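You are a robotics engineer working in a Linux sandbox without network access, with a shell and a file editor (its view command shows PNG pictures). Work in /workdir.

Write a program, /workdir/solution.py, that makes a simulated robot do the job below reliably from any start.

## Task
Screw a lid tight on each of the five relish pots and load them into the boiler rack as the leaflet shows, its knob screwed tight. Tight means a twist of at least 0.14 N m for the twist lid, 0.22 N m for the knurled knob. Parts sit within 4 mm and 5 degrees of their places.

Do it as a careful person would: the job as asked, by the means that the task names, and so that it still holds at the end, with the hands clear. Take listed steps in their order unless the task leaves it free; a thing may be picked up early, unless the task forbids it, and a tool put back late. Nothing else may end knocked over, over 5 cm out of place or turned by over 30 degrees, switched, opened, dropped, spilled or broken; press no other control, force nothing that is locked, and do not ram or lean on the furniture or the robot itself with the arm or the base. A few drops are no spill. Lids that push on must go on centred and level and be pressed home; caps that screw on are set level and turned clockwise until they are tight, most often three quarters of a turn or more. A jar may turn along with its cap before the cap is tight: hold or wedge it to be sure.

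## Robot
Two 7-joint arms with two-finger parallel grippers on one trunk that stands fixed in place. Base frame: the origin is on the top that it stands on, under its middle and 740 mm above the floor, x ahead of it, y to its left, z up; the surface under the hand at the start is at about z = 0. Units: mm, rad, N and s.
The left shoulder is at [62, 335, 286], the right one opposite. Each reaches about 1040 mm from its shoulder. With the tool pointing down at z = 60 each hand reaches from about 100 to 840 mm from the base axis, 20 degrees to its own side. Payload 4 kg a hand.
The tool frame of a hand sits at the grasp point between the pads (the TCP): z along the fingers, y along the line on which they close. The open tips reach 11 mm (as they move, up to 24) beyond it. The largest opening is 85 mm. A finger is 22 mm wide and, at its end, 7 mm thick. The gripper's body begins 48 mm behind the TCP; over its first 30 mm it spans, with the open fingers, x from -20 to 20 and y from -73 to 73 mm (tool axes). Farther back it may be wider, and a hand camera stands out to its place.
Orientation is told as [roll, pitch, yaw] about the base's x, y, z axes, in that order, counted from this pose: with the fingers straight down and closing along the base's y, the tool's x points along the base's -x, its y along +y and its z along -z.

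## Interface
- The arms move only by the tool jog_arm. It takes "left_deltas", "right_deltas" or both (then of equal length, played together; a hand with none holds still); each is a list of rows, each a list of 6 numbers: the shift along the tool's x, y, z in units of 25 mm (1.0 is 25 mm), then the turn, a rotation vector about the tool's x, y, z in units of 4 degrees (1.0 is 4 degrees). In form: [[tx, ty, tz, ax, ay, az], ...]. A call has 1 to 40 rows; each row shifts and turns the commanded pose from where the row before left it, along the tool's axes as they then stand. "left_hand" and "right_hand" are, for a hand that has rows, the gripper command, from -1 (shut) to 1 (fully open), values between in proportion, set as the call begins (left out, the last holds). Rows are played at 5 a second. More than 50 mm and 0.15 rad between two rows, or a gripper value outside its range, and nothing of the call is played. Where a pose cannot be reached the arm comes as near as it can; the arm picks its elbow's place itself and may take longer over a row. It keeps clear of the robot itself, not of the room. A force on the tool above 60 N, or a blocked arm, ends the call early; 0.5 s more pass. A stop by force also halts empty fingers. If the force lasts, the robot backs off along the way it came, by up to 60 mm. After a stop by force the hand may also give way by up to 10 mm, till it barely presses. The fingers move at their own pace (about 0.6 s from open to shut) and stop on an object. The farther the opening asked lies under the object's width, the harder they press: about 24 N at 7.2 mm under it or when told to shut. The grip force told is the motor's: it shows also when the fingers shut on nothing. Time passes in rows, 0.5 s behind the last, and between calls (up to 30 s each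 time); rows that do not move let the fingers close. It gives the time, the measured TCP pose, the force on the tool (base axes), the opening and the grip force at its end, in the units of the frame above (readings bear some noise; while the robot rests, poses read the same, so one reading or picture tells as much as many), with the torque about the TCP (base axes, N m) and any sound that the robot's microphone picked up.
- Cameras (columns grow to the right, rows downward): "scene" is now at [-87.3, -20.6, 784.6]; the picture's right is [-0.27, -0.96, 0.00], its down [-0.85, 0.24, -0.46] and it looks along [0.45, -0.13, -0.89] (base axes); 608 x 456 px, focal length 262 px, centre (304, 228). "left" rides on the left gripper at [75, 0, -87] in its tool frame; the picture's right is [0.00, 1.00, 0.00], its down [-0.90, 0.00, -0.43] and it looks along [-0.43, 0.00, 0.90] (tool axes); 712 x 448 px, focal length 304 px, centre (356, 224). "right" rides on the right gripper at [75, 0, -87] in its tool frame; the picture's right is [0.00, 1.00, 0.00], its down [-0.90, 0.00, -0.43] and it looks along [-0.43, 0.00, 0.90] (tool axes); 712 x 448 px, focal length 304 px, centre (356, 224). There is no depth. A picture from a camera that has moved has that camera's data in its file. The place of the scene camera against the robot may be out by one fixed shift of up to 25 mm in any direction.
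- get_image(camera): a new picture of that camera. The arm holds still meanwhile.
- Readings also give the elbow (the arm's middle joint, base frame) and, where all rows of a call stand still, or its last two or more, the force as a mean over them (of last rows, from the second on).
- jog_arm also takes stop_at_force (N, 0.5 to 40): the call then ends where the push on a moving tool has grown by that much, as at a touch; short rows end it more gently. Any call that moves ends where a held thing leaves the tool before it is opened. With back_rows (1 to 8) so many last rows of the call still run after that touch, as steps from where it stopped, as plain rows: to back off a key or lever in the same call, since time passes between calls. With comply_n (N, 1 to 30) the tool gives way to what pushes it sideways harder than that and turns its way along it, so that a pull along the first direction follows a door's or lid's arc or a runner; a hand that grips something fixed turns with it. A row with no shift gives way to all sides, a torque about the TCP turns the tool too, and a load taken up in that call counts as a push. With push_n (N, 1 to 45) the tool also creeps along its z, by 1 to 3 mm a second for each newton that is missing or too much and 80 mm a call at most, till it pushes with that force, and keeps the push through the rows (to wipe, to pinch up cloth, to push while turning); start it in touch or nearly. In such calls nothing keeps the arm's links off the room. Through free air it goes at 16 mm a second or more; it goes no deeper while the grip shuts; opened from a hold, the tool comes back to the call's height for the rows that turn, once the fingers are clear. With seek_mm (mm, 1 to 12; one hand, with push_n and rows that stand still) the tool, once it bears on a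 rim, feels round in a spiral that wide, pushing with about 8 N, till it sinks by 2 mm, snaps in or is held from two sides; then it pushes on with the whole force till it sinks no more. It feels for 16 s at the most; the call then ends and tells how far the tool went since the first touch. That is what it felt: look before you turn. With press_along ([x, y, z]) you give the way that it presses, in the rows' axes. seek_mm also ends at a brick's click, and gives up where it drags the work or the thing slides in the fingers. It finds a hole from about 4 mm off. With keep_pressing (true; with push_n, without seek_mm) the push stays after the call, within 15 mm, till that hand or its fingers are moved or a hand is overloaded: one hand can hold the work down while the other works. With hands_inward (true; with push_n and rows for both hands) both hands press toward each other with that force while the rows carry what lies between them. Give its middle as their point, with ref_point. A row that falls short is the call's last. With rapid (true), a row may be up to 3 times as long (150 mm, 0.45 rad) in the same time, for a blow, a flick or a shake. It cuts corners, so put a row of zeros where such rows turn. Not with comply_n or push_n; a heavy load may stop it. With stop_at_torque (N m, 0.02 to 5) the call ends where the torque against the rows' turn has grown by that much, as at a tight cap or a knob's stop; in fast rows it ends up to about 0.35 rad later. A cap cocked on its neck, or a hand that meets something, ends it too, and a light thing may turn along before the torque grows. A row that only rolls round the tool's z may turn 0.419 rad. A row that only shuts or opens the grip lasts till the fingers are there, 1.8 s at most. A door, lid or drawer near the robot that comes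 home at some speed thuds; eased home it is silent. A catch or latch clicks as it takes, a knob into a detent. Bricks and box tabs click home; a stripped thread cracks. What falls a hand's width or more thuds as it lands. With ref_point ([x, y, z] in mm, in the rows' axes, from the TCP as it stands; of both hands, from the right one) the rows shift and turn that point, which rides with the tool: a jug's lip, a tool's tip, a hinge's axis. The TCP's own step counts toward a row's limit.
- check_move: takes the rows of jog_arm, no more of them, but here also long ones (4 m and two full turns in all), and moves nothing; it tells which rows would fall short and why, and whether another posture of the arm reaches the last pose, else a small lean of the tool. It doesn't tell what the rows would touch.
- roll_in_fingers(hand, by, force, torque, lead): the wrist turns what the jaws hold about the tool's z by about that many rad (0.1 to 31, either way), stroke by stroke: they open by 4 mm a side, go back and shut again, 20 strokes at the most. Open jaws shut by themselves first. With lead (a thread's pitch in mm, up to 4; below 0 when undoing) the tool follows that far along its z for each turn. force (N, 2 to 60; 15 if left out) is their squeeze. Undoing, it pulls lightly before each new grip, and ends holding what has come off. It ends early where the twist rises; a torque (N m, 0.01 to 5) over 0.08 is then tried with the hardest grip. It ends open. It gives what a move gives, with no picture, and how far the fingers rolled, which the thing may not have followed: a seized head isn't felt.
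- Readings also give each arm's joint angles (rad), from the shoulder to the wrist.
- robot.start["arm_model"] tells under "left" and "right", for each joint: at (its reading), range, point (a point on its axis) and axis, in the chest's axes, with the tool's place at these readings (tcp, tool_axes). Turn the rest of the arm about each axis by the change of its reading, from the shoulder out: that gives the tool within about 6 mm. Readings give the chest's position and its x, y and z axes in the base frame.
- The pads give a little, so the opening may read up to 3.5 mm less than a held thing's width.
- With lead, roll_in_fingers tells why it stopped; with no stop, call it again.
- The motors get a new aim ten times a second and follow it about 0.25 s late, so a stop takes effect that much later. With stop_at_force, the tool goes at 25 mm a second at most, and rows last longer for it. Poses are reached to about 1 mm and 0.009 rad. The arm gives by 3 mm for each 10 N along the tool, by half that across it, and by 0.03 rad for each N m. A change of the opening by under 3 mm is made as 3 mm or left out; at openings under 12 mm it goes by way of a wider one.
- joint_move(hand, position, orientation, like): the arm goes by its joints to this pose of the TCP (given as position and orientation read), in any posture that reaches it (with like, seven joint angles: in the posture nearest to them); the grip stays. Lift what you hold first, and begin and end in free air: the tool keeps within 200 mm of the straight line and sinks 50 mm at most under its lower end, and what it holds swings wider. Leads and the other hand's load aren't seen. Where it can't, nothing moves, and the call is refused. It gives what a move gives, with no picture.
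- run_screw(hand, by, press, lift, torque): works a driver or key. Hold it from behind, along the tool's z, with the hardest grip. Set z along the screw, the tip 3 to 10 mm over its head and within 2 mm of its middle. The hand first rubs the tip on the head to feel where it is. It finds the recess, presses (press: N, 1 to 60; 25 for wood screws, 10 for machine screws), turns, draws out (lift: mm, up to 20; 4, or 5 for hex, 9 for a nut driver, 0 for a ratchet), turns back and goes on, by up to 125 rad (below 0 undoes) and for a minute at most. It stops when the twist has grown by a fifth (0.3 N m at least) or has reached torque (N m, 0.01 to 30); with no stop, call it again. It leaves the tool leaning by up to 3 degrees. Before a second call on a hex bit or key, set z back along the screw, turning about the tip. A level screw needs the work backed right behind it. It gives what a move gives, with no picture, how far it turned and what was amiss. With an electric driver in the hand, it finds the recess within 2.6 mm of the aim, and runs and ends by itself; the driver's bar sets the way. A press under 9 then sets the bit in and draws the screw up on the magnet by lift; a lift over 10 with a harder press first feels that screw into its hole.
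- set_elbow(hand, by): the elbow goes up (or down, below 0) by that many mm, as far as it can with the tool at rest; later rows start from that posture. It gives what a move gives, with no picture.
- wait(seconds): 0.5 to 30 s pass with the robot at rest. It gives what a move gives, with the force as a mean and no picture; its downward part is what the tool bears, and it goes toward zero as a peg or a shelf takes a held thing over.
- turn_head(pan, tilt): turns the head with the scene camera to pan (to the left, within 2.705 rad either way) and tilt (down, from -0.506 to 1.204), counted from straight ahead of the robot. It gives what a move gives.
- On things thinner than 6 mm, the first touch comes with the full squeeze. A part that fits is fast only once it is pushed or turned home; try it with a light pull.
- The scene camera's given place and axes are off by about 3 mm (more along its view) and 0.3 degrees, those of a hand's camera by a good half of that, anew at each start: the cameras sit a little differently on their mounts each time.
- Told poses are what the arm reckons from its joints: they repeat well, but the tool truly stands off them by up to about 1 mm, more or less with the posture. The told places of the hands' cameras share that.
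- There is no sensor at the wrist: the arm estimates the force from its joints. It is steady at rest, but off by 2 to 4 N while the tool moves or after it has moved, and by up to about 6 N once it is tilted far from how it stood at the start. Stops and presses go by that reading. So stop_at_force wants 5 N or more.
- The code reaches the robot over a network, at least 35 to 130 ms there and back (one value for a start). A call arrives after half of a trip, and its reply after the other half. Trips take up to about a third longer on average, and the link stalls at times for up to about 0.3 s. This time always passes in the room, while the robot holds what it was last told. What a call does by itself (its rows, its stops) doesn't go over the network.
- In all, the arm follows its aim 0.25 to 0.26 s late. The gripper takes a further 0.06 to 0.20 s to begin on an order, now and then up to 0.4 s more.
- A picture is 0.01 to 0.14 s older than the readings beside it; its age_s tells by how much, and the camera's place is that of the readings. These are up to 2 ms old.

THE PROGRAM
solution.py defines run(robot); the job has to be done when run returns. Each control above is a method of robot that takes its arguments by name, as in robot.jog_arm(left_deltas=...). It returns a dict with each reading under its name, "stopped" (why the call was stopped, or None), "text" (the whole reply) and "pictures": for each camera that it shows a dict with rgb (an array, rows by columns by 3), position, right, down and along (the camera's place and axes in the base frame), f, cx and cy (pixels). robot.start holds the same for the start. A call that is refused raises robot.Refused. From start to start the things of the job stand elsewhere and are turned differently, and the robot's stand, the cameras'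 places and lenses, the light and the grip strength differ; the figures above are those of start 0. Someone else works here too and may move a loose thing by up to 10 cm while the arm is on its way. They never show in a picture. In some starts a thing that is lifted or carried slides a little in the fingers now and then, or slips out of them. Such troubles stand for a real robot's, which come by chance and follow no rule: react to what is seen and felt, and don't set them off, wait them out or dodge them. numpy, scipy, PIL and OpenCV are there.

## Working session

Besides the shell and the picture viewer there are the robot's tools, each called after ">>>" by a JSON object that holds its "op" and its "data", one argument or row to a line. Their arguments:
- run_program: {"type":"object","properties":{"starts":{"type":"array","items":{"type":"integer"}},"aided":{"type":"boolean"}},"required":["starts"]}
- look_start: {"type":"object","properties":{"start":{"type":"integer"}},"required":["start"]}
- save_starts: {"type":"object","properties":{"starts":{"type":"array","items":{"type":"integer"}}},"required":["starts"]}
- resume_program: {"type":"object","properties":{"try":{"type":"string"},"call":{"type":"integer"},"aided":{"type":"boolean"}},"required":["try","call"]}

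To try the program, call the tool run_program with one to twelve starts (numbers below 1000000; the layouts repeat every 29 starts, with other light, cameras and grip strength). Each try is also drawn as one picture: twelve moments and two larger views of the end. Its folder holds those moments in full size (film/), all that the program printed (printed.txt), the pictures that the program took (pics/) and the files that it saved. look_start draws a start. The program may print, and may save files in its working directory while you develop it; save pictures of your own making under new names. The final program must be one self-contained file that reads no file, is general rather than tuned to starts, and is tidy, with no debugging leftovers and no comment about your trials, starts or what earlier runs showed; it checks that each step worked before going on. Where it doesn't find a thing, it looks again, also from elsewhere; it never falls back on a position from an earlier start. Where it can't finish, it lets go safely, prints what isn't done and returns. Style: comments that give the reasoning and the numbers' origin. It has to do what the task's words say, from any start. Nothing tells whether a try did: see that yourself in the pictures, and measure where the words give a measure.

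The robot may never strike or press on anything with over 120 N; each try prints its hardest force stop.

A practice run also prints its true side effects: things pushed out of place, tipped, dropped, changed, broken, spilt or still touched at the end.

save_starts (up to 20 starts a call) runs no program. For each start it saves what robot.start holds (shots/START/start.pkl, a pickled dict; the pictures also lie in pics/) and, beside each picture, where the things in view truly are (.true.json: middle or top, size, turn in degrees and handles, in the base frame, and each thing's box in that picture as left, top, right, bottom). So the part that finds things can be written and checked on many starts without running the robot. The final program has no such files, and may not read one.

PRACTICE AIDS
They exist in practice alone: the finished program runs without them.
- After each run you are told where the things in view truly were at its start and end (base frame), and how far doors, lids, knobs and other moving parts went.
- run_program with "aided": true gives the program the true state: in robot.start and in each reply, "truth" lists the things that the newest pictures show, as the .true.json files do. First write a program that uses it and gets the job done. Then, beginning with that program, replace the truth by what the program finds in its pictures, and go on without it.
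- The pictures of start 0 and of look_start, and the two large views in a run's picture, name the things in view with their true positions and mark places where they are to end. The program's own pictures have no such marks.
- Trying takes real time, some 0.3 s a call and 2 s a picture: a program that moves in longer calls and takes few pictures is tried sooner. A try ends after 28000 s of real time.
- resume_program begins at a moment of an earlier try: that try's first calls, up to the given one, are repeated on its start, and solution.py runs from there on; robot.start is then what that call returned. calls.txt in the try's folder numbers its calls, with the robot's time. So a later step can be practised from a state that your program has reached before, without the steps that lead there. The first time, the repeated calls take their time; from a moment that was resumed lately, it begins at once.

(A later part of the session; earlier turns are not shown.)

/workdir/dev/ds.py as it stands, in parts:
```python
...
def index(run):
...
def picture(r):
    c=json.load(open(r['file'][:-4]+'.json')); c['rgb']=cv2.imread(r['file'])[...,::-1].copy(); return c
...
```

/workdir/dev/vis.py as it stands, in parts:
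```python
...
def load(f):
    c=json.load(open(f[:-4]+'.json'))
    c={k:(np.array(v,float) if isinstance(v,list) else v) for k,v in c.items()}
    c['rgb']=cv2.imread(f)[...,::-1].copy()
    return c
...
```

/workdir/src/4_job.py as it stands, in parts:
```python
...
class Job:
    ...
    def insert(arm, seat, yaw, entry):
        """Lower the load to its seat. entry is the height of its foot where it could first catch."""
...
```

```bash
cd /workdir && grep -n "" runs/026_start120/log.txt | sed -n '/setting the divider/,$p' | head -60 | cut -c1-330
```

```text
35:===== setting the divider call 35 real 134 cpu 15
36:37 82.2 r  divider/fetch/pick/travel/take_way dz44 a90  [805.8, -88.5, 168.2] F [-2.6, 1.2, -1.1] Tz -0.08 w 85.2 0.0 q [0.4, 0.9, 0.3, 1.1, -0.4, 0.6, 0.2]   
37:38 PIC right set_divider/fetch/pick/look
38:    MEAS divider True like 7.86 moved [0.0, 0.0] err [0.1, 2.0, 0.0] yaw 76.0 tilt 0.0
39:39 84.3 r  set_divider/fetch/pick/go dz89 a-0 {'right_hand': -0.06} [850.9, -73.0, 92.5] F [-2.4, 1.4, -0.9] Tz -0.19 w 39.6 0.1 q [0.4, 1.1, 0.3, 0.9, -0.4, 0.6, 0.2]   
40:40 PIC right set_divider/fetch/pick/look
41:    MEAS divider True like 8.94 moved [-0.1, -0.2] err [-0.0, 1.7, 0.0] yaw 76.0 tilt 0.0
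42:41 87.4 r  _divider/fetch/pick/take_hold/feel dz40 a0 {'stop_at_force': 7} [872.5, -66.7, 59.8] F [-3.1, 0.8, -2.2] Tz 0.0 w 39.6 0.0 q [0.4, 1.2, 0.3, 0.8, -0.4, 0.6, 0.2]   V(885,-67,0 y76 t0)
43:42 89.2 r  _divider/fetch/pick/take_hold/grip dz0 a0 {'right_hand': -1.0} [872.0, -66.3, 60.0] F [-2.5, 0.6, -1.6] Tz 0.04 w 24.9 23.7 q [0.4, 1.2, 0.3, 0.8, -0.4, 0.6, 0.2]   V(885,-67,0 y76 t0)
44:43 90.7 r  set_divider/fetch/pick/go dz-12 a0  [872.2, -66.2, 74.1] F [-1.6, 0.1, -2.8] Tz 0.07 w 24.9 23.8 q [0.4, 1.2, 0.3, 0.8, -0.4, 0.6, 0.2]   V(885,-67,14 y76 t0)
45:45 99.6 r  der/fetch/put_down/travel/take_way dz-201 a88  [211.8, -272.9, 78.4] F [-1.6, 0.3, -1.0] Tz 0.2 w 24.9 23.7 q [1.8, 0.8, 1.2, 2.5, -0.4, 0.7, -1.8]   V(209,-286,19 y-30 t0)
46:46 102.2 r set_e ut_down/travel/take_way/lift_elbow dz0 a0 {'by': 300} [212.1, -272.7, 78.6] F [-2.9, 1.3, -1.1] Tz 0.29 w 24.9 23.7 q [1.4, 0.6, 0.5, 2.4, 0.2, 0.6, -2.6]  ['right hand out of reach, approached as far as the arm can: row 1'] V(209,-286,19 y-30 t0)
47:47 PIC right set_divider/fetch/put_down
48:    LOAD divider True slid [0.0, 0.0, 0.0] err [0.4, 0.3, -0.4] yaw -30.0 tilt 0.0
49:48 105.8 r  set_divider/fetch/put_down/feel dz20 a-0 {'stop_at_force': 7} [212.0, -273.9, 58.7] F [-1.6, 1.0, 0.3] Tz 0.25 w 24.9 24.0 q [1.3, 0.7, 0.5, 2.4, 0.2, 0.6, -2.6] STOP stopped in row 12 (right hand): the force on the tool changed by as much as was asked; the commanded pose now   V(209,-287,0 y-30 t0)
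50:49 106.9 r  divider/fetch/put_down/let_go/grip dz0 a0 {'right_hand': -0.06} [212.0, -274.0, 58.7] F [-1.7, 0.9, 0.0] Tz 0.28 w 40.5 0.0 q [1.3, 0.7, 0.5, 2.4, 0.2, 0.6, -2.6]   V(209,-287,0 y-30 t0)
51:50 108.7 r  set_divider/fetch/put_down/go dz-90 a-0  [210.2, -224.0, 133.3] F [-2.9, 1.2, 0.3] Tz 0.15 w 40.5 0.0 q [1.5, 0.4, 0.5, 2.3, 0.2, 1.0, -2.6]   
52:52 114.9 r  divider/fetch/pick/travel/take_way dz-33 a-101 {'right_hand': 1.0} [259.9, -266.9, 180.9] F [-0.8, -0.3, 1.6] Tz -0.03 w 85.2 0.1 q [2.4, -0.6, 1.8, 2.2, 0.4, 1.3, -0.6]   
53:53 117.5 r set_e ch/pick/travel/take_way/lift_elbow dz0 a0 {'by': 300} [259.9, -266.9, 180.9] F [-2.4, 0.4, -0.9] Tz 0.11 w 85.2 0.0 q [3.0, -0.2, 2.7, 2.2, 0.1, 1.1, -0.1]  ['right hand out of reach, approached as far as the arm can: row 1'] 
54:54 PIC right set_divider/fetch/pick/look
55:    MEAS divider True like 5.95 moved [0.0, 0.0] err [-0.8, -1.2, 0.0] yaw -30.0 tilt 0.0
56:55 120.2 r  set_divider/fetch/pick/go dz95 a-0 {'right_hand': -0.06} [225.9, -277.5, 92.5] F [-1.7, -0.2, 0.9] Tz 0.27 w 40.5 0.2 q [2.8, -0.5, 2.5, 2.4, 0.4, 0.8, -0.4]   V(209,-287,0 y-30 t0)
57:56 121.3 r  set_divider/fetch/pick/go dz-0 a0  [226.8, -277.6, 92.8] F [-0.7, 0.3, 0.1] Tz 0.2 w 40.5 0.0 q [2.8, -0.5, 2.4, 2.4, 0.4, 0.8, -0.4]   V(209,-287,0 y-30 t0)
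58:57 122.5 r  set_divider/fetch/pick/go dz0 a0  [226.8, -277.7, 92.8] F [-0.5, -0.2, -0.1] Tz 0.16 w 40.5 0.1 q [2.8, -0.5, 2.4, 2.4, 0.4, 0.8, -0.5]   V(209,-287,0 y-30 t0)
59:58 123.7 r  set_divider/fetch/pick/go dz0 a0  [226.8, -277.6, 92.8] F [-1.3, 0.5, -0.5] Tz 0.21 w 40.5 0.0 q [2.8, -0.5, 2.4, 2.4, 0.4, 0.8, -0.5]   V(209,-287,0 y-30 t0)
60:59 PIC right set_divider/fetch/pick/look
61:    MEAS divider True like 5.26 moved [0.4, 0.5] err [-0.4, -0.7, 0.0] yaw -30.0 tilt 0.0
62:60 126.6 r  _divider/fetch/pick/take_hold/feel dz35 a0 {'stop_at_force': 7} [215.8, -281.6, 59.0] F [-1.3, 0.4, 1.7] Tz 0.21 w 40.5 0.1 q [2.8, -0.6, 2.4, 2.4, 0.6, 0.7, -0.6]   V(209,-287,0 y-30 t0)
63:61 127.9 r  _divider/fetch/pick/take_hold/grip dz0 a0 {'right_hand': -1.0} [215.8, -281.6, 59.0] F [-1.6, 0.6, 1.5] Tz 0.21 w 24.3 23.7 q [2.8, -0.6, 2.4, 2.4, 0.6, 0.7, -0.6]   V(209,-288,0 y-30 t0)
64:62 129.5 r  set_divider/fetch/pick/go dz-14 a0  [216.4, -281.5, 74.6] F [-0.9, -1.1, -2.2] Tz -0.04 w 24.3 23.9 q [2.8, -0.6, 2.4, 2.4, 0.6, 0.7, -0.6]   V(210,-288,15 y-30 t0)
65:63 CHECK set_divider/bring/travel/take_way/can_follow right hand would fall short: row 14, 15, 16 (row 14: joint 1 at its end (1 is at the shoulder); short by 25.0 mm and 0.017 rad; another posture of the arm reaches the last pose)
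66:64 CHECK set_divider/bring/travel/take_way/can_follow right hand would fall short: row 14, 15, 16, 17 (row 14: joint 1 at its end (1 is at the shoulder); short by 17.0 mm and 0.035 rad; another posture of the arm reaches the last pose)
67:65 CHECK set_divider/bring/travel/take_way/can_follow right hand would fall short: row 14, 15, 16, 17 (row 14: joint 1 at its end (1 is at the shoulder); short by 20.0 mm and 0.017 rad; another posture of the arm reaches the last pose)
68:66 CHECK set_divider/bring/travel/take_way/can_follow right hand would fall short: row 14, 15, 16, 17 (row 14: joint 1 at its end (1 is at the shoulder); short by 19.0 mm and 0.017 rad; another posture of the arm reaches the last pose)
69:67 CHECK set_divider/bring/travel/take_way/can_follow right hand would fall short: row 14, 15, 16, 17 (row 14: joint 1 at its end (1 is at the shoulder); short by 19.0 mm and 0.017 rad; another posture of the arm reaches the last pose)
70:68 CHECK set_divider/bring/travel/take_way/can_follow right hand would fall short: row 16, 17, 18, 19 (row 16: joint 1 at its end (1 is at the shoulder); short by 6.0 mm and 0.0 rad; another posture of the arm reaches the last pose)
71:>>> setting the divider: no clear way for the right arm
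72:===== clearing up call 68 real 236 cpu 22
73:69 134.4 r  recover/go dz-104 a-0  [215.6, -281.4, 185.2] F [-1.1, 1.1, -1.8] Tz 0.16 w 24.3 23.4 q [2.4, -0.2, 2.0, 2.3, 0.2, 1.1, -0.2]   
74:71 137.9 r  put_aside/put_down/travel/take_way dz99 a0  [216.3, -280.7, 78.5] F [-1.1, 0.7, -2.2] Tz 0.14 w 24.3 23.7 q [2.8, -0.6, 2.3, 2.4, 0.5, 0.7, -0.6]   V(210,-287,19 y-30 t0)
75:72 139.3 r set_e ut_down/travel/take_way/lift_elbow dz0 a0 {'by': 300} [217.3, -280.5, 78.5] F [-0.7, 1.2, -1.1] Tz 0.07 w 24.3 23.6 q [2.9, -0.5, 2.6, 2.4, 0.4, 0.7, -0.4]  ['right hand out of reach, approached as far as the arm can: row 1'] V(211,-287,19 y-30 t0)
76:73 PIC right recover/put_aside/put_down
77:    LOAD divider True slid [0.0, 0.0, 0.0] err [-1.0, -0.1, 0.5] yaw -30.0 tilt 0.0
78:74 142.6 r  recover/put_aside/put_down/feel dz22 a-0 {'stop_at_force': 7} [216.9, -281.1, 58.9] F [0.5, 1.1, 0.1] Tz 0.23 w 24.0 23.5 q [2.8, -0.6, 2.4, 2.4, 0.6, 0.7, -0.6] STOP stopped in row 12 (right hand): the force on the tool changed by as much as was asked; the commanded pose now   V(210,-287,0 y-30 t0)
79:75 144.2 r  ver/put_aside/put_down/let_go/grip dz0 a0 {'right_hand': -0.06} [217.9, -281.2, 58.7] F [0.2, 0.1, 0.4] Tz 0.19 w 39.6 0.0 q [2.8, -0.6, 2.4, 2.4, 0.6, 0.7, -0.6]   V(211,-287,0 y-29 t0)
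80:76 146.0 r  recover/put_aside/put_down/go dz-90 a0  [247.0, -271.4, 143.6] F [-2.1, -0.2, -1.4] Tz -0.1 w 39.6 0.0 q [2.6, -0.4, 2.2, 2.3, 0.3, 1.0, -0.4]   
81:===== setting the divider call 76 real 271 cpu 23
82:78 149.1 r  divider/fetch/pick/travel/take_way dz-40 a0 {'right_hand': 1.0} [260.4, -267.6, 181.3] F [-1.9, -0.1, 0.6] Tz 0.0 w 85.2 0.1 q [2.6, -0.4, 2.1, 2.2, 0.3, 1.2, -0.3]   
83:79 150.2 r set_e ch/pick/travel/take_way/lift_elbow dz0 a0 {'by': 300} [260.4, -267.6, 181.3] F [-1.1, 0.2, -0.4] Tz 0.03 w 85.2 0.0 q [2.7, -0.3, 2.3, 2.2, 0.2, 1.1, -0.2]  ['right hand out of reach, approached as far as the arm can: row 1'] 
84:80 PIC right set_divider/fetch/pick/look
85:    MEAS divider True like 5.75 moved [0.0, 0.0] err [-0.2, -0.9, 0.0] yaw -29.0 tilt 0.0
86:81 152.6 r  set_divider/fetch/pick/go dz95 a0 {'right_hand': -0.06} [229.4, -277.5, 91.8] F [-0.8, -0.2, -1.6] Tz 0.19 w 40.5 0.1 q [2.8, -0.5, 2.4, 2.4, 0.4, 0.8, -0.5]   V(211,-287,0 y-29 t0)
87:82 PIC right set_divider/fetch/pick/look
88:    MEAS divider True like 5.44 moved [0.5, 0.0] err [0.3, -0.9, 0.0] yaw -29.0 tilt 0.0
89:83 155.3 r  _divider/fetch/pick/take_hold/feel dz35 a-0 {'stop_at_force': 7} [217.6, -280.9, 59.4] F [-0.3, -0.7, 1.2] Tz 0.16 w 40.5 0.0 q [2.8, -0.6, 2.4, 2.4, 0.6, 0.7, -0.6]   V(211,-287,0 y-29 t0)
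90:84 156.5 r  _divider/fetch/pick/take_hold/grip dz0 a0 {'right_hand': -1.0} [218.4, -280.7, 59.3] F [-0.8, 0.2, 0.9] Tz 0.17 w 24.0 23.7 q [2.8, -0.6, 2.4, 2.4, 0.6, 0.7, -0.6]   V(211,-287,0 y-29 t0)
91:85 158.2 r  set_divider/fetch/pick/go dz-14 a0  [218.3, -280.9, 74.9] F [-2.1, 1.7, -1.4] Tz 0.2 w 24.0 23.8 q [2.8, -0.6, 2.4, 2.4, 0.5, 0.7, -0.6]   V(211,-287,15 y-29 t0)
92:86 CHECK set_divider/bring/travel/take_way/can_follow right hand would fall short: row 14, 15, 16 (row 14: joint 1 at its end (1 is at the shoulder); short by 28.0 mm and 0.035 rad; another posture of the arm reaches the last pose)
93:87 CHECK set_divider/bring/travel/take_way/can_follow right hand would fall short: row 14, 15, 16, 17 (row 14: joint 1 at its end (1 is at the shoulder); short by 22.0 mm and 0.017 rad; another posture of the arm reaches the last pose)
94:88 CHECK set_divider/bring/travel/take_way/can_follow right hand would fall short: row 14, 15, 16, 17 (row 14: joint 1 at its end (1 is at the shoulder); short by 22.0 mm and 0.017 rad; another posture of the arm reaches the last pose)
```

```bash
cd /workdir && grep -B8 -A24 -m1 ">>>" runs/026_start121/log.txt | cut -c1-250; for r in 130 131; do grep -B3 -A6 -m1 ">>>" runs/026_start$r/log.txt | cut -c1-200; done
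```

```text
    MEAS lid True like 3.30 moved [0.1, -0.1] err [0.5, 1.4, 0.0] yaw -74.0 tilt 0.0
458 798.3 l  set_lid/fetch/pick/go dz109 a0 {'left_hand': 0.6} [84.9, -146.7, 45.9] F [-1.5, -1.7, -1.3] Tz 0.04 w 68.4 0.1 q [1.3, 0.8, -0.3, 1.7, 0.3, 0.7, -0.2]   L(85,-148,0 y-74 t0)
459 PIC left set_lid/fetch/pick/look
    MEAS lid True like 3.33 moved [-0.1, -0.4] err [0.4, 1.0, 0.0] yaw -74.0 tilt 0.0
460 800.5 l  set_lid/fetch/pick/take_hold/feel dz22 a0 {'stop_at_force': 7} [84.4, -147.0, 24.3] F [-1.7, -0.5, -2.2] Tz 0.15 w 68.4 0.0 q [1.4, 0.8, -0.3, 1.7, 0.3, 0.6, -0.3]   L(85,-148,0 y-74 t0)
461 801.9 l  set_lid/fetch/pick/take_hold/grip dz0 a0 {'left_hand': -1.0} [84.7, -146.7, 24.7] F [-1.6, -0.5, -1.9] Tz 0.1 w 52.0 39.7 q [1.3, 0.8, -0.3, 1.7, 0.3, 0.6, -0.3]   L(84,-148,0 y-74 t0)
462 803.5 l  set_lid/fetch/pick/go dz-15 a0  [85.6, -146.6, 39.2] F [-2.1, -0.4, -3.5] Tz -0.04 w 52.0 39.2 q [1.3, 0.8, -0.3, 1.7, 0.3, 0.7, -0.2]   L(85,-148,14 y-74 t0)
464 808.0 l  set_lid/bring/travel/take_way dz-166 a-115  [255.3, -26.2, 194.4] F [-0.7, 0.4, -0.9] Tz 0.02 w 0.0 27.5 q [1.1, 0.4, 0.0, 1.8, -0.0, 1.0, -1.0] STOP stopped in row 19 (left hand): the held thing left the tool; the commanded pose is now 
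>>> setting the lids: the left arm stopped in row 19 (left hand): the held thing left the tool; the commanded pose is now the measured one
===== clearing up call 464 real 1773 cpu 47
465 809.2 l  recover/grip dz0 a0 {'left_hand': -0.81} [255.3, -26.3, 194.5] F [-0.8, 0.4, -0.8] Tz 0.05 w 8.0 0.0 q [1.1, 0.4, 0.0, 1.8, -0.0, 1.0, -1.0]   
466 810.8 l  recover/grip dz0 a0 {'left_hand': 1.0} [255.3, -26.3, 194.4] F [-0.8, 0.5, -0.9] Tz 0.05 w 85.2 0.0 q [1.1, 0.4, 0.0, 1.8, -0.0, 1.0, -1.0]   
467 PIC left recover/look
469 814.5 l  recover/take_stock/travel/take_way dz-6 a59  [260.2, -22.0, 199.4] F [-0.9, -1.4, -1.0] Tz -0.06 w 85.2 0.1 q [0.9, 0.4, -0.2, 1.8, 0.1, 1.0, -0.1]   
470 PIC left recover/take_stock/look_at_rack/look
    RACK True [0.47, 0.47] moved [1.7, 1.5] err [-0.4, 2.0, 0.0] yaw -89.0 tilt 0.0
    MEAS pot False like 0.00 moved [0.0, 0.0] err [1.0, 1.8, -0.0] yaw 158.0 tilt 0.0
    MEAS pot False like -0.01 moved [0.0, 0.0] err [0.6, 1.6, -0.0] yaw -82.0 tilt 0.0
    MEAS pot False like 0.00 moved [0.0, 0.0] err [0.6, 1.3, -0.0] yaw -51.0 tilt 0.0
    MEAS pot False like 0.00 moved [0.0, 0.0] err [0.7, 1.2, -0.0] yaw -134.0 tilt 0.0
    MEAS closed pot False like 0.00 moved [0.0, 0.0] err [0.1, 1.0, -0.0] yaw 169.0 tilt 0.0
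    MEAS disc False like -0.01 moved [0.0, 0.0] err [-139.4, -376.0, 75.0] yaw 27.0 tilt 0.0
===== setting the lids call 470 real 1786 cpu 47
471 816.3 r turn_ set_lid/fetch/search/from_head dz0 a0 {'pan': -0.6, 'tilt': 1.15} [403.5, -491.0, 399.6] F [-0.2, 0.8, 0.6] Tz 0.1 w 60.4 0.1 q [0.0, 0.2, 0.6, 1.4, -0.1, 1.6, 0.1]   
472 PIC scene set_lid/fetch/search/from_head
473 818.6 r turn_ set_lid/fetch/search/from_head dz0 a0 {'pan': 0.6, 'tilt': 1.15} [403.5, -491.1, 399.6] F [-0.4, 1.1, 0.7] Tz 0.1 w 60.4 0.0 q [0.0, 0.2, 0.6, 1.4, -0.1, 1.6, 0.1]   
474 PIC scene set_lid/fetch/search/from_head
475 820.5 r turn_ set_lid/fetch/search/from_head dz0 a0 {'pan': 0.0, 'tilt': 1.15} [403.5, -491.1, 399.6] F [0.0, 0.8, 0.6] Tz 0.1 w 60.4 0.0 q [0.0, 0.2, 0.6, 1.4, -0.1, 1.6, 0.1]   
476 PIC scene set_lid/fetch/search/from_head
478 823.9 l  t_lid/fetch/search/travel/take_way dz-130 a-20  [382.2, 60.1, 330.1] F [-1.9, 0.5, -0.8] Tz 0.0 w 85.2 0.0 q [0.6, 0.3, -0.1, 1.5, 0.0, 1.4, -0.0]   
479 PIC left set_lid/fetch/search/look
481 828.5 l  /fetch/search/travel/park/take_way dz-70 a-65  [405.4, 490.1, 400.3] F [-1.7, 0.1, -0.5] Tz -0.04 w 85.2 0.1 q [-0.1, 0.2, 0.4, 1.4, -0.1, 1.6, 0.1]   
483 832.6 r  t_lid/fetch/search/travel/take_way dz70 a-65  [381.0, -59.7, 330.8] F [-0.3, -0.5, -2.0] Tz 0.19 w 60.4 0.1 q [0.7, 0.3, 0.0, 1.5, -0.0, 1.4, 0.0]   
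100 203.4 l  fetch_pot/fetch/pick/go dz-15 a-0  [637.0, -40.5, 67.7] F [-0.9, -0.9, -2.1] Tz -0.1 w 54.0 27.1 q [0.6, 1.1, 0.0, 0.7, -0.0, 1.3, 0.0]   P(636,-40,14 y-122 t0)
===== seating a pot call 100 real 388 cpu 23
102 205.4 l  seat_pot/bring/travel/take_way dz-122 a58  [600.1, -17.1, 175.3] F [0.8, -1.5, 0.6] Tz -0.03 w 0.0 21.2 q [0.6, 0.9, 0.0, 0.9, -0.0, 1.4, 0.0] STOP stopped in row 5 (left hand): the held 
>>> seating a pot: the left arm stopped in row 5 (left hand): the held thing left the tool; the commanded pose is now the measured one
===== clearing up call 102 real 392 cpu 23
103 206.7 l  recover/grip dz0 a0 {'left_hand': -0.81} [600.2, -17.1, 175.7] F [0.9, -1.9, 0.5] Tz 0.05 w 8.0 0.0 q [0.6, 0.9, 0.0, 0.9, -0.0, 1.4, 0.0]   
104 207.9 l  recover/go dz-10 a0  [600.1, -17.3, 185.3] F [-0.9, 0.2, -1.0] Tz -0.06 w 8.0 0.0 q [0.6, 0.9, 0.0, 0.8, -0.0, 1.4, 0.0]   
105 209.6 l  recover/grip dz0 a0 {'left_hand': 1.0} [600.1, -17.3, 185.0] F [-0.8, 0.0, -0.7] Tz -0.08 w 85.1 0.1 q [0.6, 0.9, 0.0, 0.8, -0.0, 1.4, 0.0]   
106 PIC left recover/look
108 212.7 l  recover/take_stock/travel/take_way dz-16 a4  [429.6, 49.1, 199.6] F [-0.7, -1.0, -0.2] Tz 0.2 w 85.1 0.0 q [0.6, 0.5, -0.0, 1.6, 0.0, 1.1, -0.0]   
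45 96.8 r  _divider/fetch/pick/take_hold/grip dz0 a0 {'right_hand': -1.0} [360.2, -327.5, 56.2] F [1.2, 1.6, 0.0] Tz 0.15 w 23.9 22.5 q [0.2, 0.5, 0.2, 2.3, -0.3, 0.4, 0.3]   V(365,-324,0 y136 t0)
46 98.5 r  set_divider/fetch/pick/go dz-15 a-0  [360.0, -327.5, 71.8] F [0.9, 1.0, -1.8] Tz 0.04 w 23.9 22.9 q [0.2, 0.4, 0.3, 2.3, -0.3, 0.4, 0.3]   V(365,-324,15 y136 t0)
48 101.2 r  set_divider/bring/travel/take_way dz-118 a-59  [375.3, -282.5, 191.5] F [0.5, 0.8, -1.0] Tz 0.17 w 0.0 16.1 q [0.4, 0.2, 0.3, 2.1, -0.1, 0.9, 0.1] STOP stopped in row 8 (right hand): the h
>>> setting the divider: the right arm stopped in row 8 (right hand): the held thing left the tool; the commanded pose is now the measured one
===== clearing up call 48 real 175 cpu 15
49 102.6 r  recover/grip dz0 a0 {'right_hand': -0.81} [375.3, -282.4, 191.5] F [0.5, 1.0, -1.1] Tz 0.13 w 8.1 0.0 q [0.4, 0.2, 0.3, 2.1, -0.1, 0.9, 0.1]   
50 104.5 r  recover/grip dz0 a0 {'right_hand': 1.0} [375.3, -282.4, 191.5] F [0.5, 0.9, -1.3] Tz 0.16 w 84.9 0.0 q [0.4, 0.2, 0.3, 2.1, -0.1, 0.9, 0.1]   
51 PIC right recover/look
===== setting the divider call 51 real 180 cpu 16
53 107.5 r  divider/fetch/pick/travel/take_way dz5 a7  [375.4, -324.3, 186.8] F [0.2, 2.3, -0.4] Tz 0.18 w 84.9 0.0 q [0.3, 0.2, 0.3, 2.1, -0.1, 0.9, 0.1]   
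```

```bash
cd /workdir && ls runs/026_start121/pics | sed -n 1,400p | awk -F_ '$1>=464 && $1<=485' | tr '\n' ' '; python - <<'E'
from PIL import Image
import glob
fs=[glob.glob(f'runs/026_start121/pics/*{n}_left.png')[0] for n in (467,470)]
ims=[Image.open(f) for f in fs]
W=Image.new('RGB',(1424,448))
for i,m in enumerate(ims): W.paste(m,(712*i,0))
W.save('v/a.png')
import re,numpy as np
for f in sorted(glob.glob('runs/02[46]_*/log.txt')):
    Q={'l':[],'r':[]}
    for l in open(f):
        m=re.match(r'\d+ [\d.]+ ([lr]) .* q (\[[^\]]*\])',l)
        if m: Q[m[1]].append(eval(m[2]))
    print(f[5:18],*[(k,np.array(q)[2:,:3].min(0).tolist(),np.array(q)[2:,:3].max(0).tolist()) for k,q in Q.items()],'checks',open(f).read().count('CHECK'))
import pickle
s=pickle.load(open('shots/0/start.pkl','rb'))
print(s['arm_model']['right'])
E
```

```text
Traceback (most recent call last):
  File "<stdin>", line 3, in <module>
IndexError: list index out of range
```

View /workdir/v/a.png

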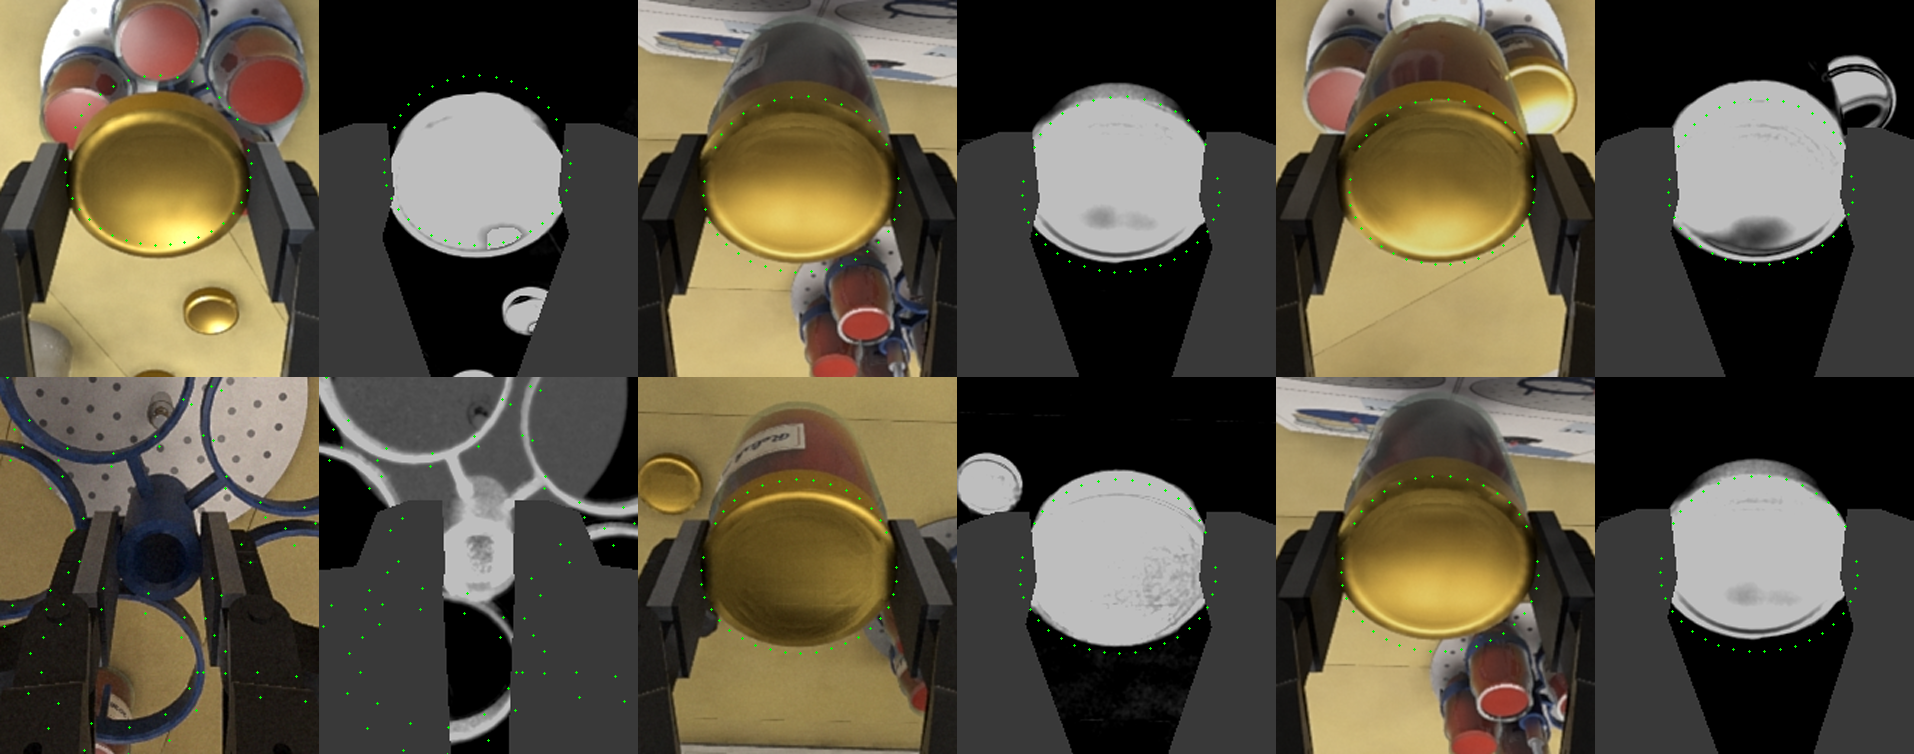

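```bash
cd /workdir && ls runs/026_start121/pics | wc -l; ls runs/026_start121/pics | sed -n '1,3p;70,80p' | tr '\n' ' '; sed -n 1,60p dev/ev.py
```

```text
648
000_left.json 000_left.png 000_right.json 1031_left.png 1036_right.json 1036_right.png 1041_left.json 1041_left.png 1046_right.json 1046_right.png 1051_left.json 1051_left.png 1056_right.json 1056_right.png """common for evaluation: replays logged pictures through Eyes"""
import sys,types,re,time,warnings; sys.path.insert(0,'/workdir/dev')
from ds import *; import vis
S=types.ModuleType('S'); sys.modules['S']=S
exec(''.join(open('/workdir/src/'+f).read() for f in ['1_model.py','2_eyes.py','3_room.py']),S.__dict__)
from S import *
from scipy.spatial.transform import Rotation
NAMES={'boiler rack':RACK,'ring divider':DIVIDER,'relish pot':POT,'twist lid':LID,'clamp disc':DISC,'knurled knob':KNOB}
BYNAME={k.name:k for k in (*KINDS,CLOSED_POT)}
def true_things(truth):
    out=[]
    for t in truth:
        if t['name'] in NAMES:
            k=NAMES[t['name']]; foot=np.array([*t['centre'][:2],t['foot_top_z'][0]],float); a=radians(t['yaw'])
            if k is DIVIDER: a-=pi/2; foot-=6.3*heading(a)
            out.append(Thing(k,foot,a)); out[-1].tilt=t['tilt']
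    return out
def axes_of(r): return Rotation.from_euler('xyz',r['read']['orientation']).as_matrix()@np.diag([-1.,1,-1])
class Replay:
    def __init__(s,run):
        s.R=index(run); s.readings={}
        for h,sd in(('left',1),('right',-1)):
            az=-sd*radians(10); s.readings.update({h+'_position':[60+380*cos(az),330*sd+380*sin(az),400],h+'_orientation':[0,0,wrap(az+pi)],h+'_grip_width':85,h+'_joint angles':[0]*7})
        s.arms=[Arm(s,'left'),Arm(s,'right')]; s.room=Room(s.arms); s.eyes=Eyes(s,s.room)
    def call(s,name,**k):
        if name=='get_image': c=picture(s.r); s.rgb=c['rgb']; return dict(pictures={k['camera']:c})
    def pic(s,r):
        s.r=r
        if r['cam']=='scene': p=s.eyes.from_head(0)
        else:
            for k,v in r['read'].items(): s.readings[r['cam']+'_'+k]=v
            s.arm=arm=s.arms[r['cam']=='right']; arm.aim_at,arm.aim_axes=arm.at,arm.axes
            for a in s.arms: a.load=None
            if r['load']: l=r['load']; arm.load=Load(Thing(BYNAME[l['kind']],np.zeros(3)),np.array(l['offset']),l['lean'],l['angle'])
            p=s.eyes.from_hand(arm)
        p.rgb=s.rgb; return p
    def survey(s):
        P=[s.pic(r) for r in s.R[:7]]; s.eyes.map_room(P[:3],P[3:]); return P
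    def calib(s):
        for arm in s.arms:
            rs=[r for r in s.R if r['cam']==arm.name and 'true_up' in r['who']][-2:]
            for r in s.R:
                if r['cam']==arm.name and r['who'].endswith(('begin','begin/look')): s.pic(r)
            if len(rs)==2:
                t=[t for t in true_things(rs[0]['truth']) if t.kind is RACK][0]; s.eyes.calibrate(arm,[s.pic(r) for r in rs],t)
    def all_truth(s,n=12):
        th={}
        for r in s.R[:n]:
            for t in true_things(r['truth']): th[t.kind.name,tuple(t.foot.round())]=t
        return list(th.values())
    def true_leaflet(s):
        leaf=[t for r in s.R[:7] for t in r['truth'] if t['name']=='leaflet' and np.hypot(*t['centre'][:2])<750 and t['centre'][0]>300][0]
        a=radians(leaf['yaw'])+pi/2; return Leaflet(np.array([*leaf['centre'][:2],0])-96*heading(a),a)
```

```bash
cd /workdir && cat dev/ds.py | head -40; python - <<'E'
import sys; sys.path.insert(0,'dev')
from ds import *
from PIL import Image
import glob
R=index('026_start121')
rs=[r for r in R if r['n'] in (467,470,479)]
W=Image.new('RGB',(1424,448))
for i,r in enumerate(rs[:2]):
    W.paste(Image.fromarray(picture(r)['rgb']),(712*i,0))
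    print([(t['centre'],t['tilt'],t['foot_top_z']) for t in r['truth'] if t['name']=='twist lid'])
W.save('v/a.png')
import re,numpy as np
for f in sorted(glob.glob('runs/02[46]_*/log.txt')):
    Q={'l':[],'r':[]}
    for l in open(f):
        m=re.match(r'\d+ [\d.]+ ([lr]) .* q (\[[^\]]*\])',l)
        if m: Q[m[1]].append(eval(m[2]))
    print(f[5:18],*[(k,np.array(q)[2:,:3].min(0).tolist(),np.array(q)[2:,:3].max(0).tolist()) for k,q in Q.items()],'checks',open(f).read().count('CHECK'))
import pickle
s=pickle.load(open('shots/0/start.pkl','rb'))
print(s['arm_model']['right'])
E
```

```text
"""dataset of logged pictures with truth"""
import json,glob,os,cv2,numpy as np,pickle
def index(run):
    recs=[json.loads(l) for l in open(f'/workdir/runs/{run}/pics.jsonl')]
    files=sorted(f for f in glob.glob(f'/workdir/runs/{run}/pics/*.png') if not os.path.basename(f).startswith('000_'))
    meta={f:json.load(open(f[:-4]+'.json')) for f in files}
    out=[]
    for r in recs:
        m=[f for f in files if f.endswith(r['cam']+'.png') and np.allclose(meta[f]['position'],r['position'],atol=0.06)]
        if m: r['file']=m[0]; files.remove(m[0]); r['run']=run; out.append(r)
    return out
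def picture(r):
    c=json.load(open(r['file'][:-4]+'.json')); c['rgb']=cv2.imread(r['file'])[...,::-1].copy(); return c
def runs(pat='0[12][168]_*'): return sorted(os.path.basename(os.path.dirname(f)) for f in glob.glob(f'/workdir/runs/{pat}/pics.jsonl'))
_c={}
def allrecs(pat='0[12][1238]_*'):
    return [r for run in runs(pat) for r in index(run)]
if __name__=='__main__':
    from collections import Counter
    R=allrecs(); print(len(R),runs('0[12][18]_*')); print(Counter(r['who'].split('/')[-1] for r in R)); print(json.dumps({k:v for k,v in R[20].items() if k not in('truth','things')})); print(R[20]['truth'][0]); print(open(R[20]['file'][:-4]+'.json').read())
[([234.0, -23.0, 78.0], 128, [46.0, 109.0]), ([245.0, -75.0, 69.0], 0, [63.0, 74.0]), ([242.0, 31.0, 69.0], 0, [63.0, 74.0]), ([205.0, -23.0, 69.0], 0, [63.0, 74.0]), ([307.0, -53.0, 69.0], 0, [63.0, 74.0])]
[([234.0, -23.0, 78.0], 128, [46.0, 109.0]), ([245.0, -75.0, 69.0], 0, [63.0, 74.0]), ([242.0, 31.0, 69.0], 0, [63.0, 74.0]), ([205.0, -23.0, 69.0], 0, [63.0, 74.0]), ([307.0, -53.0, 69.0], 0, [63.0, 74.0])]
024_start0/lo ('l', [-0.2, 0.1, -0.6], [1.7, 1.1, 1.5]) ('r', [-0.9, 0.0, -1.6], [1.7, 1.0, 1.3]) checks 0
024_start10/l ('l', [0.0, -0.1, -0.6], [1.2, 1.2, 0.3]) ('r', [-0.4, 0.1, -1.3], [1.3, 1.4, 1.0]) checks 0
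024_start11/l ('l', [-0.3, -0.1, -0.8], [1.6, 1.0, 0.8]) ('r', [-1.0, -0.1, -1.6], [1.7, 1.1, 1.2]) checks 0
024_start16/l ('l', [-0.2, 0.1, -0.9], [1.4, 1.2, 1.2]) ('r', [-0.3, 0.1, -0.9], [1.9, 1.3, 0.8]) checks 0
024_start2/lo ('l', [-0.6, 0.1, -0.9], [1.1, 1.3, 1.2]) ('r', [-0.1, 0.1, -0.5], [1.2, 1.3, 0.4]) checks 0
024_start27/l ('l', [-0.2, 0.1, -1.0], [1.3, 1.0, 0.5]) ('r', [-0.2, 0.1, -0.8], [1.6, 1.1, 1.0]) checks 0
026_start117/ ('l', [-0.6, -0.1, -1.1], [1.5, 0.9, 0.8]) ('r', [-1.3, -0.1, -1.8], [1.5, 1.4, 0.9]) checks 0
026_start119/ ('l', [-0.0, 0.2, -0.9], [1.3, 1.2, 1.4]) ('r', [-3.0, -1.3, -3.0], [0.7, 1.3, 0.3]) checks 1
026_start120/ ('l', [0.1, 0.2, -0.4], [0.8, 0.8, 0.3]) ('r', [-0.2, -0.6, -0.6], [3.0, 1.2, 2.7]) checks 48
026_start121/ ('l', [-0.3, -0.1, -0.6], [1.4, 1.0, 0.6]) ('r', [-0.7, -0.1, -0.9], [1.9, 1.0, 1.3]) checks 0
026_start122/ ('l', [-0.5, 0.1, -0.8], [1.0, 1.4, 1.5]) ('r', [-0.0, -0.1, -0.2], [1.3, 1.0, 0.3]) checks 0
026_start123/ ('l', [-0.3, 0.1, -0.7], [1.3, 1.2, 0.5]) ('r', [-0.5, 0.1, -1.6], [1.4, 1.0, 1.0]) checks 0
026_start124/ ('l', [0.0, -0.1, -1.3], [2.1, 1.0, 1.4]) ('r', [-0.3, 0.1, -1.0], [1.8, 1.0, 1.3]) checks 0
026_start125/ ('l', [-0.5, -0.3, -1.0], [1.9, 1.3, 1.6]) ('r', [-0.1, 0.1, -0.8], [1.4, 1.0, 0.8]) checks 0
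026_start128/ ('l', [-0.1, 0.1, -0.8], [1.9, 1.1, 1.2]) ('r', [-0.4, 0.1, -0.9], [1.7, 1.0, 1.3]) checks 0
026_start129/ ('l', [-0.5, 0.1, -0.7], [1.4, 1.0, 1.5]) ('r', [-0.4, 0.1, -1.4], [1.6, 1.0, 1.3]) checks 0
026_start130/ ('l', [-0.4, 0.1, -0.8], [1.0, 1.2, 0.5]) ('r', [-0.1, 0.1, -1.2], [1.5, 1.2, 1.0]) checks 0
026_start131/ ('l', [-0.8, -0.1, -1.2], [1.8, 0.9, 1.6]) ('r', [-0.2, 0.1, -0.8], [1.3, 1.0, 0.7]) checks 0
{'at': [0.49271, 0.45239, 1.2535, 1.39714, -0.42848, 1.58877, -2.42182], 'range': [[-3.05433, 3.05433], [-2.19911, 2.19911], [-3.05433, 3.05433], [0.03491, 2.53073], [-3.05433, 3.05433], [-2.04204, 2.04204], [-3.05433, 3.05433]], 'point': [[60.0, -330.0, -128.3], [62.5, -334.7, 0.0], [146.6, -296.8, 189.2], [231.5, -249.0, 375.8], [392.2, -381.8, 377.5], [472.1, -451.4, 379.8], [472.6, -451.6, 212.3]], 'axis': [[0.0, 0.0, 1.0], [-0.4731, 0.881, 0.0], [-0.3852, -0.2068, -0.8994], [0.6052, 0.6791, -0.4154], [-0.7527, 0.658, -0.021], [0.6581, 0.7529, 0.0], [-0.0023, 0.002, 1.0]], 'slides': [False, False, False, False, False, False, False], 'tcp': [472.9, -451.9, 70.3], 'tool_axes': [[-1.0, -0.0014, -0.0023], [-0.0014, 1.0, -0.002], [0.0023, -0.002, -1.0]]}
```

View /workdir/v/a.png

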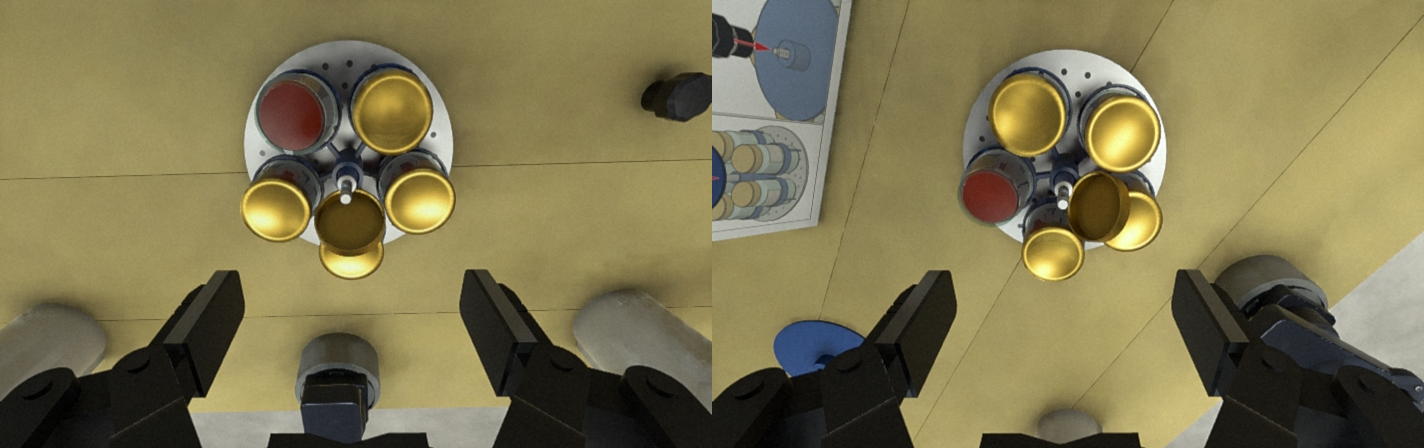

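```bash
cd /workdir && grep -E "^[0-9]+ [0-9.]+ r |CHECK|=====" runs/026_start119/log.txt | sed -E 's/ F \[[^]]*\] Tz \S+//' | awk '{print}' | grep -n -B6 -A3 -m1 "q \[-[23]" | cut -c1-200; grep CHECK runs/026_start119/log.txt | cut -c1-250;  grep -E "^[0-9]+ [0-9.]+ r " runs/026_start119/log.txt | grep -E "take_way" | sed -E 's/.* q (\[[^]]*\]).*/\1/' | cut -d, -f1-3 | tr '\n' ' '
```

```text
31-64 144.3 r  divider/fetch/pick/travel/take_way dz-32 a-72 {'right_hand': 1.0} [88.8, -130.1, 181.2] w 85.1 0.0 q [-1.2, -0.3, -2.2, 2.2, -0.3, 1.2, 0.1]   
32-65 145.5 r set_e ch/pick/travel/take_way/lift_elbow dz0 a0 {'by': 300} [88.9, -130.1, 181.3] w 85.1 0.1 q [-1.3, -0.3, -2.4, 2.2, -0.2, 1.2, 0.1]  ['right hand out of reach, approached as far as th
33-67 148.2 r  set_divider/fetch/pick/go dz95 a0 {'right_hand': -0.06} [71.1, -157.6, 92.3] w 40.3 0.2 q [-1.4, -0.4, -2.5, 2.4, -0.4, 0.8, 0.3]   V(61,-168,0 y-150 t0)
34-69 151.2 r  _divider/fetch/pick/take_hold/feel dz35 a0 {'stop_at_force': 7} [65.8, -168.2, 59.3] w 40.3 0.1 q [-1.5, -0.5, -2.6, 2.4, -0.5, 0.7, 0.4]   V(61,-168,0 y-150 t0)
35-70 152.4 r  _divider/fetch/pick/take_hold/grip dz0 a0 {'right_hand': -1.0} [65.7, -168.2, 59.3] w 24.8 26.5 q [-1.5, -0.5, -2.6, 2.4, -0.5, 0.7, 0.4]   V(61,-169,0 y-150 t0)
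36-71 154.1 r  set_divider/fetch/pick/go dz-14 a0  [65.5, -168.3, 74.5] w 24.8 27.0 q [-1.4, -0.5, -2.5, 2.4, -0.5, 0.7, 0.3]   V(61,-169,15 y-150 t0)
37:73 160.2 r  set_divider/bring/travel/take_way dz-238 a23  [472.9, -46.7, 191.5] w 24.8 26.6 q [-2.3, -0.9, -2.4, 1.0, -0.4, 1.7, 0.3]   
38-74 162.0 r set_e r/bring/travel/take_way/lift_elbow dz0 a0 {'by': 300} [472.8, -47.1, 191.7] w 24.8 26.9 q [-2.5, -0.8, -2.9, 1.1, -0.1, 1.6, 0.2]  ['right hand out of reach, approached as far as t
39-76 164.9 r  set_divider/insert/go dz30 a-29  [470.4, -44.7, 158.9] w 24.8 26.4 q [-2.2, -0.9, -2.6, 1.2, -0.2, 1.5, 0.7]   
40-77 173.4 r  set_divider/insert/feel dz93 a-0 {'stop_at_force': 7} [471.1, -44.2, 64.2] w 24.8 26.5 q [-2.2, -1.0, -2.6, 1.2, -0.3, 1.3, 0.7] STOP stopped in row 39 (right hand): the force on the to
516 CHECK tighten_lid/park/take_way/can_follow right hand would fall short: row 11 (row 11: the arm can't take that pose from this posture; short by 6.0 mm and 0.017 rad; another posture of the arm reaches the last pose)
[-0.3, 0.2, 0.2 [0.7, 0.6, 0.1 [0.2, 0.6, -0.6 [0.5, 0.6, -0.2 [0.3, 0.9, 0.2 [0.3, 0.9, 0.3 [0.3, 0.9, 0.2 [0.0, -0.9, -1.3 [-0.1, -1.2, -1.6 [-0.7, -0.6, -2.8 [-1.2, -0.3, -2.2 [-1.3, -0.3, -2.4 [-2.3, -0.9, -2.4 [-2.5, -0.8, -2.9 [-2.5, -0.7, -2.4 [-2.8, -0.6, -2.9 [-2.3, -0.7, -2.6 [-1.9, -0.3, -2.3 [-2.2, -0.6, -2.6 [-1.6, -0.6, -2.2 [-1.9, -0.4, -2.7 [-2.1, -0.5, -2.4 [-2.3, -0.5, -2.8 [-2.5, -0.3, -2.4 [-2.4, -0.5, -2.6 [-1.8, -0.4, -2.2 [-2.2, -0.3, -2.6 [-2.5, -0.9, -2.5 [-2.7, -0.8, -2.8 [-2.5, -0.9, -2.6 [-2.3, -0.7, -2.6 [-2.1, -0.8, -2.2 [-2.3, -0.7, -2.8 [-2.0, -0.3, -2.0 [-2.2, -0.2, -2.2 [-2.3, -0.7, -2.6 [-2.3, -0.7, -2.6 [-2.5, -1.0, -2.5 [-2.2, -0.6, -2.6 [-2.1, -0.6, -2.5 [-2.4, -0.6, -3.0 [-1.9, -0.4, -1.6 [-2.2, -0.2, -2.2 [-2.2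, -0.6, -2.6 [-2.6, -0.9, -2.2 [-2.9, -0.8, -2.7 [-2.2, -0.5, -2.6 [-1.9, -0.6, -2.1 [-2.2, -0.5, -2.7 [-2.2, -0.2, -2.2 [-2.2, -0.5, -2.6 [-2.6, -1.1, -2.6 [-2.3, -1.0, -2.6 [-2.5, -1.0, -2.8 [-2.5, -1.1, -2.6 [-2.3, -0.5, -2.6 [-2.3, -0.6, -2.5 [-2.6, -0.5, -3.0 [-1.9, -0.3, -1.8 [-2.2, -0.2, -2.2 [-2.3, -0.5, -2.6 [-2.7, -0.3, -1.9 [-3.0, -0.2, -2.3 [-2.2, -1.0, -3.0 [-1.4, 0.6, -1.7 [-1.0, 0.2, -0.7 [-1.0, 0.2, -0.7 
```

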